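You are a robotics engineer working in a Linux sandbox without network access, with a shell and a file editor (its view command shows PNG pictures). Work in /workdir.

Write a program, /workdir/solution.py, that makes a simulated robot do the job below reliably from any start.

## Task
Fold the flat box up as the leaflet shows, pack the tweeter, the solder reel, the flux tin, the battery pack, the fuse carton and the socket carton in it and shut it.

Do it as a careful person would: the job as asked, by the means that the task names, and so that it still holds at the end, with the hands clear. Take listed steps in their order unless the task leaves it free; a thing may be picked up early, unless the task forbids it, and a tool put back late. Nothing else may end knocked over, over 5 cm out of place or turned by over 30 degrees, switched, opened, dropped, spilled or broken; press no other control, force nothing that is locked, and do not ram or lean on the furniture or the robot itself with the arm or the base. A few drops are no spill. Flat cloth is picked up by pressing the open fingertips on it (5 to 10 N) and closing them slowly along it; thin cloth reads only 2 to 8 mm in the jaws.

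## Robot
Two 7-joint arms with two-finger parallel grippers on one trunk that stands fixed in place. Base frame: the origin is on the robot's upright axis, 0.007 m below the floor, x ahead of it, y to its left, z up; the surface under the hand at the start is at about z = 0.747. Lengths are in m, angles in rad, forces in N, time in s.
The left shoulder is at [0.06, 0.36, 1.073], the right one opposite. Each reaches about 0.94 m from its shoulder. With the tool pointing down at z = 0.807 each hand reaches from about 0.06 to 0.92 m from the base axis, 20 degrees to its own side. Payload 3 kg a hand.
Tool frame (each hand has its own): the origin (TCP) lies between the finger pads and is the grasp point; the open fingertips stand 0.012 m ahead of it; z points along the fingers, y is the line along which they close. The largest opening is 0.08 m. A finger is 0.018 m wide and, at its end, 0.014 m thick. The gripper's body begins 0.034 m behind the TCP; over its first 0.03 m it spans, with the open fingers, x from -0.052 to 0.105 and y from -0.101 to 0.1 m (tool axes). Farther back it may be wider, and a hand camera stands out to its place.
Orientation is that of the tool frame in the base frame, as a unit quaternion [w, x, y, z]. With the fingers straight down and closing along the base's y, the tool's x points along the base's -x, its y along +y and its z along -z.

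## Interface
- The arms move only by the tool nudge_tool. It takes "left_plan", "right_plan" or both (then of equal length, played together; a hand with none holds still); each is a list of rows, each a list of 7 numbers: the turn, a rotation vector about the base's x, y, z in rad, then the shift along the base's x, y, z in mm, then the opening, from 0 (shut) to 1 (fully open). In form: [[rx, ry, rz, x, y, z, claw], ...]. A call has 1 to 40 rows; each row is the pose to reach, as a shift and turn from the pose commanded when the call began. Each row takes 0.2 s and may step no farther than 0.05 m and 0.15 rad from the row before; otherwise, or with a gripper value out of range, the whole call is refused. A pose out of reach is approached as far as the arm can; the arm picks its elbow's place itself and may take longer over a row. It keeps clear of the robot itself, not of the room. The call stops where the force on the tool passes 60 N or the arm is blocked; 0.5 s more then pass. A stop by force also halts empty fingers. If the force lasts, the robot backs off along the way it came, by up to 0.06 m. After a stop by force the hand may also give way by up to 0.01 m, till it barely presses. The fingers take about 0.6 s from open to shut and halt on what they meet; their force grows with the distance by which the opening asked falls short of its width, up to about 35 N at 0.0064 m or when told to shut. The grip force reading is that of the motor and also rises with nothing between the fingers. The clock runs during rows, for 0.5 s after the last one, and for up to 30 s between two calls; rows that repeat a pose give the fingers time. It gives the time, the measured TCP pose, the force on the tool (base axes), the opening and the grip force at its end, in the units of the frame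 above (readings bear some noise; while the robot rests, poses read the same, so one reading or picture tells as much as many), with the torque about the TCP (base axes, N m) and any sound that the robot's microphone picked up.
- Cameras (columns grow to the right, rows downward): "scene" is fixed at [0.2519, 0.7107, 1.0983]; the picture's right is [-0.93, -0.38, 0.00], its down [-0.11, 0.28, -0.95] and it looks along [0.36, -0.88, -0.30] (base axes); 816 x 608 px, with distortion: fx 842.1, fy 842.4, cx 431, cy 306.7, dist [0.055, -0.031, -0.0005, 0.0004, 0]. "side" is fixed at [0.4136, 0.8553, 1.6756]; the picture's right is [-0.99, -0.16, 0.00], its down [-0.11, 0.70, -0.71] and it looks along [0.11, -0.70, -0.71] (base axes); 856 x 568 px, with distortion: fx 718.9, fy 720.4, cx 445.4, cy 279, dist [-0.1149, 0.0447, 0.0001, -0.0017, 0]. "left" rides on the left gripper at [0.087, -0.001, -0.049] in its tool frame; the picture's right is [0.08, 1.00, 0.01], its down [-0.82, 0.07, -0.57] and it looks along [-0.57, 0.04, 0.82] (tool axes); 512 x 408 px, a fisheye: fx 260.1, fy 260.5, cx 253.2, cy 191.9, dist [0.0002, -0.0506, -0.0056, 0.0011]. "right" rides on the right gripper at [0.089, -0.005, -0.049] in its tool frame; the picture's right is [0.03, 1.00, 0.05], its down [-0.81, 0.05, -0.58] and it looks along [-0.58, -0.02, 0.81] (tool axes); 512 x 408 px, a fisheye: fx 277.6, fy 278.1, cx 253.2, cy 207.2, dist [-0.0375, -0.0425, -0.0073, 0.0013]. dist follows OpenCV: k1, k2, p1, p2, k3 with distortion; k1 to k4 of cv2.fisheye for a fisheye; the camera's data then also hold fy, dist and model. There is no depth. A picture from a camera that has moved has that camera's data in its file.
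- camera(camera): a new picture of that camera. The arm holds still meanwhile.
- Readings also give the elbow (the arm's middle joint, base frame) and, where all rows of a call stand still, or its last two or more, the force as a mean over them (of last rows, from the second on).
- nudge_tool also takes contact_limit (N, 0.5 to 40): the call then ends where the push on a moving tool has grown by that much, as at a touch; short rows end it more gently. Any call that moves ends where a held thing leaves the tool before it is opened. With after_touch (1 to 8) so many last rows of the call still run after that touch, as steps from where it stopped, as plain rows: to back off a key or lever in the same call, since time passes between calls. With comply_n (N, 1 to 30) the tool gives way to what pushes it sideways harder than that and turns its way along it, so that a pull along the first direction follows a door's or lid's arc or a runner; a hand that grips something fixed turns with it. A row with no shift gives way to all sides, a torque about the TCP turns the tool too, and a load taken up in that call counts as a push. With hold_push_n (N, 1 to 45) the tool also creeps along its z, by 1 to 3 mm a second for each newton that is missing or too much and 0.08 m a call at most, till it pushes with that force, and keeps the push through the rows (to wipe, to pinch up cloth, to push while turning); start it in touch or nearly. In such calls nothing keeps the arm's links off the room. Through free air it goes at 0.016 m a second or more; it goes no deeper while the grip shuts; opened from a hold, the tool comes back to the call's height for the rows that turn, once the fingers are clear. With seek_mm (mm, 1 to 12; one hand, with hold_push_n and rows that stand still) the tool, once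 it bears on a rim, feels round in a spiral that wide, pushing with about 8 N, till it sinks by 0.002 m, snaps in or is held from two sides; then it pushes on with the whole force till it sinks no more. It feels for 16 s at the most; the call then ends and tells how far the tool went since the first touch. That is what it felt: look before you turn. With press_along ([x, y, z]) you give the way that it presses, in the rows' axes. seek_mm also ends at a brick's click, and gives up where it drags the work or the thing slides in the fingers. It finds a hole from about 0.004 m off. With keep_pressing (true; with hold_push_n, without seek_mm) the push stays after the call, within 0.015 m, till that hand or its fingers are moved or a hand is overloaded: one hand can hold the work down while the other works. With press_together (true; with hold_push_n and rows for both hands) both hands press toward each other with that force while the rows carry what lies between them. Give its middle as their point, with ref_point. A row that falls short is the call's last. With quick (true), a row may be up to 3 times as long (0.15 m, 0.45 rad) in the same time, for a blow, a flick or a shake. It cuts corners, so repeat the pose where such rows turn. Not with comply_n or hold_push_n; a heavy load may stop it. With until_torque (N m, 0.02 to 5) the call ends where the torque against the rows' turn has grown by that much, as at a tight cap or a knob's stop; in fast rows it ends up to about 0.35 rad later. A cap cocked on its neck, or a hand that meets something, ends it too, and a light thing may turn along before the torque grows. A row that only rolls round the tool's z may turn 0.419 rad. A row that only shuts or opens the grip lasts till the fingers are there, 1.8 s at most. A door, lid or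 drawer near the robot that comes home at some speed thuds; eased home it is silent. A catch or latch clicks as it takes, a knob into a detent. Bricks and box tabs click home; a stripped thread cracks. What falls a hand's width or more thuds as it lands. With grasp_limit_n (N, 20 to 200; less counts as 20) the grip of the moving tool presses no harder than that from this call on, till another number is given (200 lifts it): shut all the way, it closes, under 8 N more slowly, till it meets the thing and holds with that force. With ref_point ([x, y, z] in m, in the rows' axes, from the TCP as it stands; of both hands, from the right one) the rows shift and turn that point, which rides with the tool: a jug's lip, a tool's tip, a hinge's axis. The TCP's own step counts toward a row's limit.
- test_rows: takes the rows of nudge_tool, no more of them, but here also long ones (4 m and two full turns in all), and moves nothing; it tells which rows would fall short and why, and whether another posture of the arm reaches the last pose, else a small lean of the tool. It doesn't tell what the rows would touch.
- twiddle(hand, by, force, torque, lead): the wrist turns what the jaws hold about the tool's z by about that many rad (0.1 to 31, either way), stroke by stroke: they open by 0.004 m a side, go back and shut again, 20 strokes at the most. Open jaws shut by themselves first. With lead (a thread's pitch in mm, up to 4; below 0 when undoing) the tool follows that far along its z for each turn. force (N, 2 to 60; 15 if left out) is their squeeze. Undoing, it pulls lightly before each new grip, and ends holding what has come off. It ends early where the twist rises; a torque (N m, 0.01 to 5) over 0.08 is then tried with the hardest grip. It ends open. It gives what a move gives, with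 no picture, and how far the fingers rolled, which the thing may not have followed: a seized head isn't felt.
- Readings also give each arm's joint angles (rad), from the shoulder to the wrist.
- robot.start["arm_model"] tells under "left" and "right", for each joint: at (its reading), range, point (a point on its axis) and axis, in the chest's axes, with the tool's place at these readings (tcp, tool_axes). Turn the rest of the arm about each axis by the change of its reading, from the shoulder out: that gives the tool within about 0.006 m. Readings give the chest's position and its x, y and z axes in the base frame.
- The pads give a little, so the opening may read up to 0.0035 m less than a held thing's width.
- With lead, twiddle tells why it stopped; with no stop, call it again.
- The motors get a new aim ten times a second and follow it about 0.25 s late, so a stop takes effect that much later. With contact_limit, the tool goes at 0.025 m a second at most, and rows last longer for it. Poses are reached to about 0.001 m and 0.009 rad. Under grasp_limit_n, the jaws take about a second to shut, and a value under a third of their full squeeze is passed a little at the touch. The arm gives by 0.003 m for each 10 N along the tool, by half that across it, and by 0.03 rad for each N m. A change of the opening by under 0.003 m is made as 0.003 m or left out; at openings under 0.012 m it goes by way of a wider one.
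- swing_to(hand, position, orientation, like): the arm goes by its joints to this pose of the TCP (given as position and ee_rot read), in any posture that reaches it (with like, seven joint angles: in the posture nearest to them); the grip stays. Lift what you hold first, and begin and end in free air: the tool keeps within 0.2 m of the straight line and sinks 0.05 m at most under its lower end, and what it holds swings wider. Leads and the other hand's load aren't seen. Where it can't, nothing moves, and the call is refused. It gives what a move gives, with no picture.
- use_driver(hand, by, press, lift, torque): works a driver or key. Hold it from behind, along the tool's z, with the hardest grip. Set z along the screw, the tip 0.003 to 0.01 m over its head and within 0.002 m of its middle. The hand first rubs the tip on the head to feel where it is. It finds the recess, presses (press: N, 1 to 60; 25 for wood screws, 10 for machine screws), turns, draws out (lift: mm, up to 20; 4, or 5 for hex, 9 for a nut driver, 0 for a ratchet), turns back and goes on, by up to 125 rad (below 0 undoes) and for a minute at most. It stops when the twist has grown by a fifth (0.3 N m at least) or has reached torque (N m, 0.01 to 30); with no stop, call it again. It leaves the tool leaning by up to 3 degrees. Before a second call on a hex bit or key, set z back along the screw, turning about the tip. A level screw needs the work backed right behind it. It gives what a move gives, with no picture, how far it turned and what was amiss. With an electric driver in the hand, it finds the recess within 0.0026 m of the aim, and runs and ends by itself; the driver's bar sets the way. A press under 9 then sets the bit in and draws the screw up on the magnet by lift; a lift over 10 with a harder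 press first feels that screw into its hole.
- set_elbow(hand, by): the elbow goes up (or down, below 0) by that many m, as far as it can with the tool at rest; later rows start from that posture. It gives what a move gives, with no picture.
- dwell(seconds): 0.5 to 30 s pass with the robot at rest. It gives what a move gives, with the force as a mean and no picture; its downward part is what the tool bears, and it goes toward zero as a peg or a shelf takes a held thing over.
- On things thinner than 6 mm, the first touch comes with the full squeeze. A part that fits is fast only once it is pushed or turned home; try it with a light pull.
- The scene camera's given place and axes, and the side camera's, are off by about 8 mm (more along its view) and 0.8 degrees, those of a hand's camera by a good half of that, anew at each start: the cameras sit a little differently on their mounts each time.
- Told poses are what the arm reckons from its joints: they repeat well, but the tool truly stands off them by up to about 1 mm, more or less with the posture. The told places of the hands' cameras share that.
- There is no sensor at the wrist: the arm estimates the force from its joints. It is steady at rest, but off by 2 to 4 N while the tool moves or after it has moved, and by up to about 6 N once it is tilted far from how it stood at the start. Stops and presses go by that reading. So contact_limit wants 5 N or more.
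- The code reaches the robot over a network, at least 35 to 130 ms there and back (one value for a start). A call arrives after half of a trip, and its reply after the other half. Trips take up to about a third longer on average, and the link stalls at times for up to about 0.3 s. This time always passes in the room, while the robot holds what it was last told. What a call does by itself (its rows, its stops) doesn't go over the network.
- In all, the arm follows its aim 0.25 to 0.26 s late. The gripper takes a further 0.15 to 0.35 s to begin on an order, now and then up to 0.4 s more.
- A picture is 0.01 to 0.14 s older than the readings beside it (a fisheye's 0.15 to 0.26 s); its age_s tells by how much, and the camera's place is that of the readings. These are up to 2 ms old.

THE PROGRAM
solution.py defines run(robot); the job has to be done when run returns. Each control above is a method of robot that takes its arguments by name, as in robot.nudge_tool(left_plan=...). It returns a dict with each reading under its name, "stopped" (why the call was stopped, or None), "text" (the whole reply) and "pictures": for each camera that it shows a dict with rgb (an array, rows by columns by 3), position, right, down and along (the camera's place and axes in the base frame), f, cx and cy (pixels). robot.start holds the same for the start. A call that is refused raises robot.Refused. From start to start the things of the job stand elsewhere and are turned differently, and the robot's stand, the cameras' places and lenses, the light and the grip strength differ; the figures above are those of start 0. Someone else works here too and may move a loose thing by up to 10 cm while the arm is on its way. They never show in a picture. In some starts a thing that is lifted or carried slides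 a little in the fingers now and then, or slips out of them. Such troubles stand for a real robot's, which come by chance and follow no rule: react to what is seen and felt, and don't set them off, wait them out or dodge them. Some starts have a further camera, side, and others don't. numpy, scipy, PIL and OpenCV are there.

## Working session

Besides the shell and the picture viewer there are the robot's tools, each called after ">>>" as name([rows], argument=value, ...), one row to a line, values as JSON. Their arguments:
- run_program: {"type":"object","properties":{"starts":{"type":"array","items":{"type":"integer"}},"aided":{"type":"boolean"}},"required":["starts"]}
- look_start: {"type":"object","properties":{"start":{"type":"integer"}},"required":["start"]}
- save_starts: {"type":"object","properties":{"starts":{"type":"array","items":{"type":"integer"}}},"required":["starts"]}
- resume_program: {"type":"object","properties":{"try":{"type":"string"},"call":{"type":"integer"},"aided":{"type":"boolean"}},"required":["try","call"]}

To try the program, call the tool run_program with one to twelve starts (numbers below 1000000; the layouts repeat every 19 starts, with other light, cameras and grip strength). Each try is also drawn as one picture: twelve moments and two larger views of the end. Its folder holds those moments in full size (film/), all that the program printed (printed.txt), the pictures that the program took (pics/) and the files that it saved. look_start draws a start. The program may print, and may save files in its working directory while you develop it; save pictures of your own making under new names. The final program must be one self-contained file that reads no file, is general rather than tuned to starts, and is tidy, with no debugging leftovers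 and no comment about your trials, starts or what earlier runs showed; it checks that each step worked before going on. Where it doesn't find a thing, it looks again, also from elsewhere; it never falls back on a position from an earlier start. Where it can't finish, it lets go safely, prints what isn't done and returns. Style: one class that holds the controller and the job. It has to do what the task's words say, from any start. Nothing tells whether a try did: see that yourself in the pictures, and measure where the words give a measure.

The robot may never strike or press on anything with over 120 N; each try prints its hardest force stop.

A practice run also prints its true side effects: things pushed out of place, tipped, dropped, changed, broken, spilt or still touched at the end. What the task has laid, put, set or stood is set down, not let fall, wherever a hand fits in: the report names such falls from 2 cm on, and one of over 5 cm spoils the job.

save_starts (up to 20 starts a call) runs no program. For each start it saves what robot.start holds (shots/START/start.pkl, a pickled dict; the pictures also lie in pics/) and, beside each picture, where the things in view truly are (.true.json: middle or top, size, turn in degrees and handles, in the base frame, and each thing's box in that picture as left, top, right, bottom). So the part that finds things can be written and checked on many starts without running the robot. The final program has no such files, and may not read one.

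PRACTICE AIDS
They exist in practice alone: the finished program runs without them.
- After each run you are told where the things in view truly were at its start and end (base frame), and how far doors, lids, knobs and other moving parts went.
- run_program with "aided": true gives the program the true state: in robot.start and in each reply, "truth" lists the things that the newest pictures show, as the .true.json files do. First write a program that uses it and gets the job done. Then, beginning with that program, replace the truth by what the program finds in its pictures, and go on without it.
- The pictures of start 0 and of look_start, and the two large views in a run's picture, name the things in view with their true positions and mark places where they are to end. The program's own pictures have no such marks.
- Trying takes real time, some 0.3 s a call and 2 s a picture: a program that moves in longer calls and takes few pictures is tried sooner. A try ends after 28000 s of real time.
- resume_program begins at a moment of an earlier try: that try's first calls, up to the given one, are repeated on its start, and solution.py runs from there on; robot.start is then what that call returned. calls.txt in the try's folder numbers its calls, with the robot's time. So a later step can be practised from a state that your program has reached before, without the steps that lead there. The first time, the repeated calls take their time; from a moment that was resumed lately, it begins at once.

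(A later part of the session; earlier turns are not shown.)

```bash
cd /workdir/dev; sed -n 1,520p job.py
```

```text
from geo import *


# ---------------------------------------------------------------- poses of a hand
# A pose is (the place between the fingertips, the tool's axes, the opening).

TIP, WRIST = 12, 220  # from the fingertips to the TCP and to the wrist
FINGER = 13.5  # from a finger's pad to its back
NARROW, WIDE = 22, 80
SHOULDERS = {'left': np.array([60, 360, 0]), 'right': np.array([60, -360, 0])}
ELBOW_Y = {'left': 480, 'right': -340}

# sway and twist of a finger whose corners take turns to bite an edge and to raise it
WALK = [(0, 10), (10, 10), (10, 0), (10, -10), (-10, -10), (-10, 0), (-10, 10), (0, 10)]


def facing(heading, lean_x=0, lean_y=0):
    """Tool axes with the fingers down: where the camera's side heads, and how the hand leans toward x and y."""
    return turn(Y, lean_x) @ turn(X, -lean_y) @ turn(Z, heading) @ np.diag([1.0, -1, -1])


def pose_to_base(frame, pose):
    tip, tool, gap = pose
    axes = axes_of(frame)
    return to_base(frame, tip), axes @ tool * [1, np.linalg.det(axes), 1], gap


def shifted(pose, by):
    return pose[0] + by, *pose[1:]


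def raised(pose, by):
    return shifted(pose, by * Z)


def opened(pose, gap):
    return *pose[:2], gap


def turn_between(a, b):
    return Rotation.from_matrix(b[1] @ a[1].T).as_rotvec()


def blend(a, b, share):
    return a[0] + (b[0] - a[0]) * share, turn(turn_between(a, b), np.degrees(share)) @ a[1], a[2] + (b[2] - a[2]) * share


def tcp_of(pose):
    return pose[0] - TIP * pose[1][:, 2]


def elbow_drift(a, b):
    """How far the right elbow may swing out while its hand goes from one pose to another."""
    x, y, z = b[0] - a[0] - WRIST * (b[1] - a[1])[:, 2]
    return np.linalg.norm([.2 * x, .9 * min(y, 0), .4 * z]) + 35 * np.linalg.norm(turn_between(a, b))


def pusher(heading, through=(0, 0, 0), finger=1, usual_sway=0):
    """Poses that set one finger's back against the box, by its distance out from a point and its height."""
    upright = facing(heading)
    along, inward = upright[:, 0], finger * upright[:, 1]

    def pose(out, z, gap=WIDE, lean=0, sway=usual_sway, twist=0):
        tool = turn(np.cross(along, inward), twist) @ turn(np.cross(Z, inward), lean) @ turn(np.cross(along, Z), sway) @ upright
        return through - out * inward + z * Z - finger * (FINGER + gap / 2) * tool[:, 1], tool, gap

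    return pose


def on_face(crease, radius, angle):
    """Distance out and height of a point on the outer face of a panel that is folded by this angle."""
    return crease + radius * cosd(angle) + CARD / 2 * sind(angle), radius * sind(angle) + CARD / 2 * (1 - cosd(angle))


def on_lid(back, lid, along, inside):
    """y and z of a point that rides on the lid."""
    slope = back + lid
    return (81.5 + 45 * cosd(back) + along * cosd(slope) - inside * sind(slope),
            CARD / 2 + 45 * sind(back) + along * sind(slope) + inside * cosd(slope))


def on_front_wall(tilt=0):
    """A grip on the front wall that tilts the box over its front edge."""
    return -83 * Y + turn(X, tilt) @ [0, 5, 22], turn(X, tilt) @ facing(0), 0


def pushing(y, z, lean, x=0):
    """The fingertips push along y at this place, while the hand leans away."""
    tool = facing(90 * np.sign(lean), 0, lean)
    return np.array([x, y, z]) + 9 * tool[:, 0], tool, WIDE


def before_front_wall(y, z=39, x=40):
    return pushing(y, z, -30, x)


def at_lid_end(slope, length, depth):
    """A finger bears the lid's end at this slope. It must not drag downward, which would bend the lid and not the back wall."""
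    lid, slant = np.interp(slope, (0, 60, 117), (0, 24, 35)), min(18, 90 - slope)
    y, z = on_lid(slope - lid, lid, length, -CARD / 2)
    return pushing(y - 3 - depth * sind(slant), max(z - depth * cosd(slant), 10), 18, -100)


def at_near_wing(out, back, lid):
    """A finger's back holds the near wing in."""
    tool = turn(Z, -20) @ facing(-90, np.interp(back + lid, (100, 150), (25, 16)))
    return np.array([out, *on_lid(back, lid, 122, 20)]) - max(back + lid - 95, 0) / 4 * Y - tool @ [9, FINGER + WIDE / 2, 0], tool, WIDE


def astride_far_wing(out, back, lid, along=122, slant=15):
    """One pad holds the far wing in, while the other fingertip bears on the lid."""
    rise = min(90, 180 - back - lid)
    across = np.array([cosd(slant), sind(slant) * sind(rise), sind(slant) * cosd(rise)])
    down = unit(across * across[2] - Z)
    tool = turn(X, min(back + lid - 90, 0)) @ np.column_stack([np.cross(across, down), across, down])
    bearing = np.array([WIDE * cosd(slant) - out, *on_lid(back, lid, along, -CARD / 2)])
    return bearing + tool @ [9, -WIDE / 2, 0], tool, WIDE


def on_top(lid, along=55):
    """A fingertip holds the lid down at this bend."""
    return astride_far_wing(105, 90, lid, along, 0)


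def room(obstacles, pose):
    """How far the hand stays from the obstacles, which are given by points on their tops."""
    tip, tool, gap = pose
    near = obstacles[(apart(obstacles, tip) < 180) & (obstacles[:, 2] > tip[2] - .5)]
    points = (np.concatenate([np.minimum(near, [np.inf, np.inf, tip[2] + up]) for up in (15, 55, 130)]) - tip) @ tool
    points[:, 1] = abs(points[:, 1])
    blocks = [((-9, gap / 2, -46), (9, gap / 2 + FINGER, 0)), ((-10, gap / 2, -46), (10, gap / 2 + 28, -28)),
              ((-32, 0, -300), (32, 101, -46)), ((-55, 0, -300), (114, 35, -46))]
    beyond = np.array([np.maximum(low - points, points - high) for low, high in blocks])
    return np.min(np.linalg.norm(beyond.clip(0), axis=2) + beyond.max(2).clip(None, 0), initial=99)


def arm_points(model, joints):
    """Three points that ride on the tool, and the elbow, for these joint angles."""
    points = np.array(model['tcp']) + np.eye(3) / 5
    for k in range(6, -1, -1):
        pivot = np.array(model['point'][k])
        points = (np.array([*points, *[pivot] * (k == 3)]) - pivot) @ turn(model['axis'][k], np.degrees(joints[k] - model['at'][k])).T + pivot
    return 1000 * points


def from_shoulder(hand, points):
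    """How far these points lie from a shoulder, seen from above, and the heading back to it."""
    x, y, _ = np.moveaxis(SHOULDERS[hand] - points[..., :3], -1, 0)
    return np.hypot(x, y), np.degrees(np.arctan2(y, x))


def rim_of(frame, size):
    """Points round the top of a part, which is a disc where its length and width agree."""
    ring = RING if size[0] == size[1] else RING / abs(RING).max(1, keepdims=True)
    return to_base(frame, (ring / 2 + Z) * size)


# half width, least y and greatest y of the room that box and fingers need on the bench, and the hands above it
MOVING_ZONES = [(145, -180, 322), (15, -234, 376)]
FOLDING_ZONES = MOVING_ZONES + [(200, -50, 50), (190, 170, 270), (47, 300, 380)], [(272, -70, 70), (260, 150, 290), (60, -330, 470)]
SHUTTING_ZONES = [(150, -90, 330)], [(200, -150, 420)]


def within(zones, frame, points, margin):
    x, y, _ = np.moveaxis(to_frame(frame, points), -1, 0)
    return np.any([np.hypot(np.maximum(abs(x) - half, 0), y - np.clip(y, low, high)) < margin
                   for half, low, high in zones], axis=0)


# the angles between which creases come to rest
UPRIGHT = dict.fromkeys(('side+', 'side-'), (68, 100))
LATCHED = dict.fromkeys(('front', 'top', 'inner', 'side+', 'side-', 'front ear+', 'front ear-'), (80, 100))
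# how the lid may be found once it has been raised
LID_STATES = [{'back': back, 'lid': lid, 'flap': max(lid, 66), 'wing+': wing, 'wing-': wing}
              for back, lid, wing in ((8, 45, 50), (40, 12, 55), (50, 60, 45), (84, 70, 87), (90, 90, 87))]

ATTEMPTS = 7
IN_REACH = np.array([600, 0, 740, 180.0])  # the middle of the region that is searched for the blank
TIGHT_BENCH = np.array([300, -500, 740, 180.0])  # till the bench is seen, the wall at its end is taken to be close
ROUGH_SIZE = np.array([56, 56, 23])  # holds any part, however it is turned
# where each part is to lie in the box, and the heading that keeps the fingers clear of the ears there
SLOTS = {'tweeter': (0, 42, 0), 'solder reel': (-50, 40, -35), 'flux tin': (50, 40, 35),
         'battery pack': (2, -22, 0), 'fuse carton': (58, -22, 0), 'socket carton': (-57, -22, 0)}


class Job:
    """Folds the box, packs it and shuts it. Lengths are in mm and angles in degrees.

    In the box's frame, y points to the lid and x to the robot. The fore hand is the one at the front wall,
    the aft hand the one at the lid. A step that goes wrong raises RuntimeError.
    """

    def __init__(self, robot):
        self.robot, self.reply, self.arms = robot, robot.start, robot.start['arm_model']
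        self.aim = {hand: self.measured(hand) for hand in HANDS}
        self.clicks, self.lid_height, self.loose = 0, np.inf, tuple(PARTS)
        self.made = self.hindered = False
        self.seats = {hand: np.zeros(6) for hand in HANDS}
        self.whites = {hand: np.ones(3) for hand in HANDS}
        self.fore, self.aft = HANDS
        self.box, self.bench = IN_REACH.copy(), TIGHT_BENCH
        self.station = self.wood = self.heights = None
        self.angles = dict.fromkeys(PANELS, 0.0)
        self.views, self.balked, self.outcomes, self.parts = [], [], [], {}

    # ------------------------------------------------------------ controller

    def measured(self, hand):
        w, *xyz = self.reply[hand + '_ee_rot']
        tool = Rotation.from_quat([*xyz, w]).as_matrix()
        return 1000 * np.array(self.reply[hand + '_position']) + TIP * tool[:, 2], tool, 1000 * self.reply[hand + '_finger_gap']

    def move(self, ways, step=40, **options):
        """Takes the hands, in time with each other, through their poses in the base frame; step is a row's length."""
        rows, last, self.views = [], self.aim, []
        for k in range(max(map(len, ways.values()))):
            goal = {hand: way[min(k, len(way) - 1)] for hand, way in ways.items()}
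            count = max(max(np.linalg.norm(goal[hand][0] - last[hand][0]) / step,
                            np.linalg.norm(turn_between(last[hand], goal[hand])) / .145) for hand in ways)
            rows += [{hand: blend(last[hand], goal[hand], share) for hand in ways}
                     for share in np.linspace(0, 1, int(count - 1e-6) + 2)[1:]]
            last = goal
        while rows:
            count = self.safe_count(rows[:40])
            part, rows = rows[:count], rows[count:]
            plans = {hand + '_plan': [np.r_[turn_between(self.aim[hand], row[hand]), tcp_of(row[hand]) - tcp_of(self.aim[hand]),
                                            np.clip(row[hand][2] / WIDE, 0, 1)].tolist() for row in part] for hand in ways}
            self.reply = self.robot.nudge_tool(**plans, **options)
            self.aim.update(part[-1])
            self.clicks += sum(line.count('click') for line in self.reply['text'].splitlines() if line.startswith('heard'))
            if self.reply['stopped'] or 'out of reach' in self.reply['text']:
                self.aim = {hand: opened(self.measured(hand), self.aim[hand][2]) for hand in HANDS}
                raise RuntimeError(self.reply['stopped'] or 'out of reach')

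    def work(self, ways, step=40, **options):
        """As move, with the poses in the box's frame."""
        self.move({hand: [pose_to_base(self.box, pose) for pose in way] for hand, way in ways.items()}, step, **options)

    def off_wall(self, elbow):
        return -to_frame(self.bench, elbow)[1]

    def elbow_room(self):
        return self.off_wall(1000 * np.array(self.reply['right_elbow']))

    def safe_count(self, rows):
        """How many of these rows can be played before the right elbow, which drifts as its hand moves, may near the wall."""
        drifts = np.maximum.accumulate([elbow_drift(self.aim['right'], row.get('right', self.aim['right'])) for row in rows])
        if drifts[-1] > max(self.elbow_room() - 140, 5) and self.elbow_room() < 175:
            self.tuck_elbow('right', .05)
        return max(1, np.sum(drifts <= max(self.elbow_room() - 140, 5)))

    def lower(self, poses):
        """Lowers the hands to their poses, feeling for anything in the way."""
        self.move({hand: [raised(pose, 28)] for hand, pose in poses.items()}, 11)
        self.move({hand: [pose] for hand, pose in poses.items()}, 5, contact_limit=12)

    def hover(self, poses):
        """Brings the hands over their poses, clear of the work."""
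        self.move({hand: [raised(pose, self.box[2] + 95 - pose[0][2])] for hand, pose in poses.items()})
        for hand in poses:
            self.tuck_elbow(hand)

    def come_down(self, poses):
        """Brings the hands from above to these poses in the box's frame."""
        poses = {hand: pose_to_base(self.box, pose) for hand, pose in poses.items()}
        self.hover(poses)
        self.hindered = True
        self.lower(poses)
        self.hindered = False

    def rise(self):
        """Lets go and lifts both hands straight up, clear of the work."""
        self.move({hand: [raised(opened(pose, min(self.measured(hand)[2] + 10, WIDE)), by)
                          for by in (0, 0, 0, max(self.box[2] + 110 - pose[0][2], 0))]
                   for hand, pose in self.aim.items()}, 12, grasp_limit_n=200)

    def part_hands(self, along, *shifts):
        """Frees what is clamped between the fore hand and the aft hand."""
        self.move({hand: [shifted(self.aim[hand], by * along)] for hand, by in zip((self.fore, self.aft), shifts)}, 8)

    def spread(self, hand):
        self.move({hand: [opened(self.aim[hand], WIDE)] * 6})

    def tuck_elbow(self, hand, tolerance=.3):
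        """In free air, brings an elbow back to where it keeps off the other arm and the wall; in stages, lest the hand stray."""
        def misfit(angles):
            *points, elbow = arm_points(self.arms[hand], angles)
            return np.r_[(points - held).ravel(), (angles - plain)[:5:2],
                         (elbow[1] - ELBOW_Y[hand]) / 100, min(self.off_wall(elbow) - 200, 0) / 30]

        joints = np.array(self.reply[hand + '_joint angles'])
        held, plain = arm_points(self.arms[hand], joints)[:3], np.array([.2, .4, .1, 2.2, 0, .6, joints[6]])
        goal = least_squares(misfit, plain, ftol=1e-3).x
        *xyz, w = Rotation.from_matrix(self.aim[hand][1]).as_quat().tolist()
        for like in np.linspace(joints, goal, int((abs(goal - joints).max() - tolerance) / .45 + 2))[1:]:
            self.reply = self.robot.swing_to(hand=hand, position=(tcp_of(self.aim[hand]) / 1000).tolist(),
                                             orientation=[w, *xyz], like=like.tolist())

    def load(self):
        """How hard the hands bear down."""
        return sum(self.reply[hand + '_contact_force'][2] for hand in HANDS)

    def wait(self, seconds):
        self.reply = self.robot.dwell(seconds=seconds)

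    def achieve(self, task, step, *arguments):
        """Repeats a step, which looks before it acts, till it finds that nothing is left for it to do."""
        for _ in range(ATTEMPTS):
            try:
                if step(*arguments):
                    return
            except (RuntimeError, ValueError, self.robot.Refused) as setback:
                print(f'Setback in {task}: {setback}')
                self.back_off()
        raise TimeoutError(task)

    def back_off(self):
        with suppress(RuntimeError, self.robot.Refused):
            self.rise()
        for hand in HANDS:
            with suppress(self.robot.Refused):
                self.tuck_elbow(hand)

    def look_from(self, poses):
        self.move({hand: [pose] * 3 for hand, pose in poses.items()})
        views = []
        for hand in poses:
            pose = self.measured(hand)
            picture = self.robot.camera(camera=hand)['pictures'][hand]
            views.append({**make_view(picture, tcp_of(pose), *pose[1:], self.seats[hand]), 'white': self.whites[hand]})
        for hand in poses:
            self.tuck_elbow(hand)
        return views

    # ------------------------------------------------------------ finding things

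    def look_around(self, ahead=0):
        views = []
        for x, ys, z, heading, tilt in ((450, (400, -300), 1070, 0, 15), (600, (270, -270), 1050, 25, 20), (520, (170, -170), 1020, -65, 5)):
            views += self.look_from({hand: (np.array([x + ahead, y, z]), turn(Z, np.sign(y) * heading) @ facing(180, tilt), WIDE)
                                     for hand, y in zip(HANDS, ys)})
        return views

    def gauge_height(self):
        """Feels for the blank's top with both hands."""
        heights = []
        poses = {self.fore: (np.array([0, -115, 14]), facing(0), 0), self.aft: (np.array([-60, 200, 14]), facing(0), 0)}
        self.come_down(poses)
        for depth in range(3, 34, 3):
            self.work({hand: [raised(pose, -depth)] for hand, pose in poses.items()})
            for hand in list(poses):
                if self.measured(hand)[0][2] > self.aim[hand][0][2] + 2.5:
                    heights.append(self.measured(hand)[0][2] - CARD)
                    del poses[hand]
            if not poses:
                self.box[2] = np.mean(heights)
                return self.rise()
        raise RuntimeError('the blank was not felt')

    def survey(self):
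        """Finds the blank, which also serves to calibrate the cameras, charts the bench and finds the parts."""
        views = self.look_around()
        self.box = find_box(views[2:], IN_REACH, self.angles, (220, 300), np.arange(-90, 270, 6))
        self.box = fit_box(views, self.box, self.angles, calibrate=True)[0]
        if agreement(views, self.box, self.angles) < .75:
            raise RuntimeError('the flat box was not found')
        self.fore, self.aft = HANDS if cosd(self.box[3]) < 0 else HANDS[::-1]
        self.gauge_height()
        self.box = fit_box(views, self.box, self.angles, calibrate=True, level=False, reaches=(6, 4, 3))[0]
        card = to_base(self.box, lattice(np.linspace(-80, 80, 9), np.linspace(-160, 260, 20), [CARD])[:, :, 0])
        for k, hand in enumerate(HANDS):
            self.whites[hand][:] = np.nanmedian([sample(view['rgb'], project(view, card)) for view in views[k::2]], axis=(0, 1, 2))
        self.wood, self.bench, self.heights = chart_bench(views, self.box)
        self.spot_parts(views)
        self.sight_all()
        self.station = self.work_place()
        return True

    def spot_parts(self, views, ruled_out=()):
        """Notes the rough places of the parts that are not known exactly."""
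        free = (morph(self.heights >= TALL, cv2.MORPH_DILATE, 9) == 0) & (to_frame(self.bench, CELLS)[..., 0] < -10)
        free &= (CELLS[..., 0] < 960) & (abs(CELLS[..., 1]) < 620)
        for place in ruled_out:
            free &= apart(CELLS, place) > 30
        for name, place in find_parts(views, self.wood, free, self.box[2]).items():
            if name not in self.parts or self.parts[name][1] is ROUGH_SIZE:
                self.parts[name] = np.r_[place, 180], ROUGH_SIZE

    def inspect(self):
        """Looks at the box from both ends; if it is not there, all over the bench."""
        self.views = self.views or self.look_from(
            {self.fore: pose_to_base(self.box, ((min(20, self.box[0] - 495), -140, 220), facing(-60), WIDE)),
             self.aft: pose_to_base(self.box, ((-45, 240, 240), facing(95), WIDE))})
        if not (self.locate(self.views, 0) or self.locate(self.views, 128)):
            self.locate(self.look_around(), 320)
            raise RuntimeError('the box is not where it was')

    def locate(self, views, span):
        """Updates the box's place, searching within this span, and how far the fold at hand has got."""
        shapes = [{**self.angles, **outcome} for outcome in [{}, *self.outcomes]]
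        loose = sorted(set(['lid'] * bool(self.angles['lid'])).union(*self.outcomes))
        frames = [find_box(views, self.box, shape, (span, span), np.arange(-48, 49, 6)) if span else self.box for shape in shapes]
        for _ in range(2):
            frame, angles = max((fit_box(views, *guess, loose) for guess in zip(frames, shapes)), key=lambda fit: support(views, *fit).sum())
            frames = [frame] * len(shapes)
        if agreement(views, frame, angles) > (.5 if span else .75):
            self.box, self.angles = frame, angles
            return True

    def close_up(self, hand, place):
        """Looks down on this place from close by, with the other hand out of the way."""
        def over(point):
            reach, home = from_shoulder(hand, point)
            x, y, _ = to_frame(self.bench, SHOULDERS[hand] - turn(Z, home)[:, 0] * np.clip(reach + 20, 300, 785))
            return to_base(self.bench, [x, min(y, -135), 130]), facing(home), WIDE

        other = HANDS[hand == 'left']
        self.move({other: [(SHOULDERS[other] * .95 + [380, 0, self.box[2] + 250], facing(180), WIDE)], hand: [over(self.aim[hand][0])]})
        return self.look_from({hand: over(place)})[0]

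    def refit(self, view, name, span):
        """Updates a part's frame and size, if it shows in this picture within the span of where it was."""
        others = [place for other, (place, _) in self.parts.items() if other != name]
        found = fit_part(view, name, self.parts[name][0], self.wood, others, span)
        if found:
            self.parts[name] = found
        return bool(found)

    def sight(self, name):
        """Finds a part exactly, and its neighbours: where it was, else in the box, else anywhere. Returns the hand that is over it.

        Two views have to agree on its place, which they do not for a likeness of it that stands higher.
        """
        tried, guesses = [], [self.box]
        for k in range(10):
            if name not in self.parts and guesses:
                self.parts[name] = guesses.pop(), ROUGH_SIZE
            if name not in self.parts:
                self.spot_parts(self.look_around(k % 3 * 60), tried)
            if name not in self.parts:
                continue
            place, size = self.parts[name]
            hand = HANDS[int(place[1] < 0)]
            view = self.close_up(hand, place)
            tried.append(place)
            if not self.refit(view, name, 135):
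                del self.parts[name]
                continue
            self.heights[(apart(CELLS, place) < 48) & (self.heights < TALL)] = 0
            if apart(self.parts[name][0], place) < (25 if size is ROUGH_SIZE else 10):
                for other, (at, _) in self.parts.items():
                    if other != name and apart(at, place) < 110:
                        self.refit(view, other, 55)
                return hand
        raise RuntimeError(f'the {name} was not found')

    def sight_all(self):
        for name in self.loose:
            self.achieve(f'finding the {name}', self.sight, name)
        self.hindered = False

    def take(self, hand, name):
        """Grips a part where there is most room. Returns whether that grip is fit for packing."""
        place, size = self.parts[name]
        breadth = np.median(size)  # a part on its side is hard to tell from one that lies flat
        reach, home = from_shoulder(hand, place)
        stretch = np.interp(reach, (255, 300, 790, 830, 862), (-14, 0, 0, 11, 24))
        tip, obstacles, grips = place[:3] + 6 * Z, self.obstacles(name), []
        for by, slack in product(range(0, 360, 10 if size[0] == size[1] else 90), (22, 12)):
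            swivel, width = abs((place[3] + by - home + 180) % 360 - 180), size[0] if by % 180 else breadth
            for lean in [stretch / cosd(swivel)] * bool(swivel < 50) if stretch else (0, -15, 15) * bool(swivel < 110):
                heading, short = turn(Z, place[3] + by), np.interp(lean, (24, 28), (0, 11))
                grip, fit = (tip + short * heading[:, 0], heading @ facing(0, min(lean, 24)), width + slack), not lean and width <= breadth
                balked = sum(np.linalg.norm(tip - other[0]) < 15 and np.linalg.norm(turn_between(grip, other) * [3, 3, 1]) < .6
                             for other in self.balked)
                merit = min(room(obstacles, grip), 12) + slack / 5 - swivel / 50 - abs(lean) / 9 + 7 * fit - 15 * balked
                grips.append((merit, width, grip, fit))
        _, width, grip, fit = max(grips, key=lambda entry: entry[0])
        self.balked.append(grip)
        self.hover({hand: grip})
        self.lower({hand: grip})
        self.balked.pop()
        if 'carton' in name:
            self.close_gently(hand, width)
        else:
            self.move({hand: [opened(grip, 0)] * 3}, grasp_limit_n=20)
        if not min(size) - 8 < self.measured(hand)[2] < width + 6:
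            raise RuntimeError(f'the {name} was missed')
        return fit

    def close_gently(self, hand, width):
        """Closes the jaws to less than a millimetre under a carton's true width; beyond that they would crush it.

        They only move by whole millimetres, so each try starts from an opening whose fraction quick orders have changed.
        """
        pose, widest, stalls = self.aim[hand], width + 4.5, 0
        while widest > 15 and stalls < 60:
            wider = opened(raised(pose, 1.5), np.clip(pose[2], widest + 11, widest + 17))
            with suppress(RuntimeError):
                self.move({hand: [wider, opened(pose, widest + 4)] * 5}, grasp_limit_n=200)
            self.wait(.7)
            gap = self.measured(hand)[2]
            gap -= np.floor(gap - widest + .48 + stalls / 100)
            self.move({hand: [opened(pose, gap)] * 3 + [opened(raised(pose, 3), gap)] * 2})
            if self.reply[hand + '_gripper_force'] > .75:
                return
            gap = max(gap, self.measured(hand)[2])
            widest, stalls = (gap, 0) if gap < widest else (widest, stalls + 1)
        raise RuntimeError('the carton was missed')

    def carry(self, hand, name, goal):
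        """Takes the held part just over what lies between and sets it down, or back where it was if the goal is taken."""
        obstacles = self.obstacles(name)
        obstacles[obstacles[:, 2] >= self.box[2] + TALL, 2] = self.box[2] + 70
        for end in (opened(goal, self.aim[hand][2]), self.aim[hand]):
            way = [blend(self.aim[hand], end, share) for share in np.linspace(0, 1, int(np.linalg.norm(end[0] - self.aim[hand][0]) / 25) + 2)]
            distances = apart(obstacles, np.array([[tip] for tip, _, _ in way]))
            levels = np.max(obstacles[:, 2] - .5 * np.maximum(distances - 55, 0), axis=1, initial=self.box[2] + 12) + 23
            way = [raised(pose, level - pose[0][2]) for pose, level in zip(way, levels)]
            try:
```

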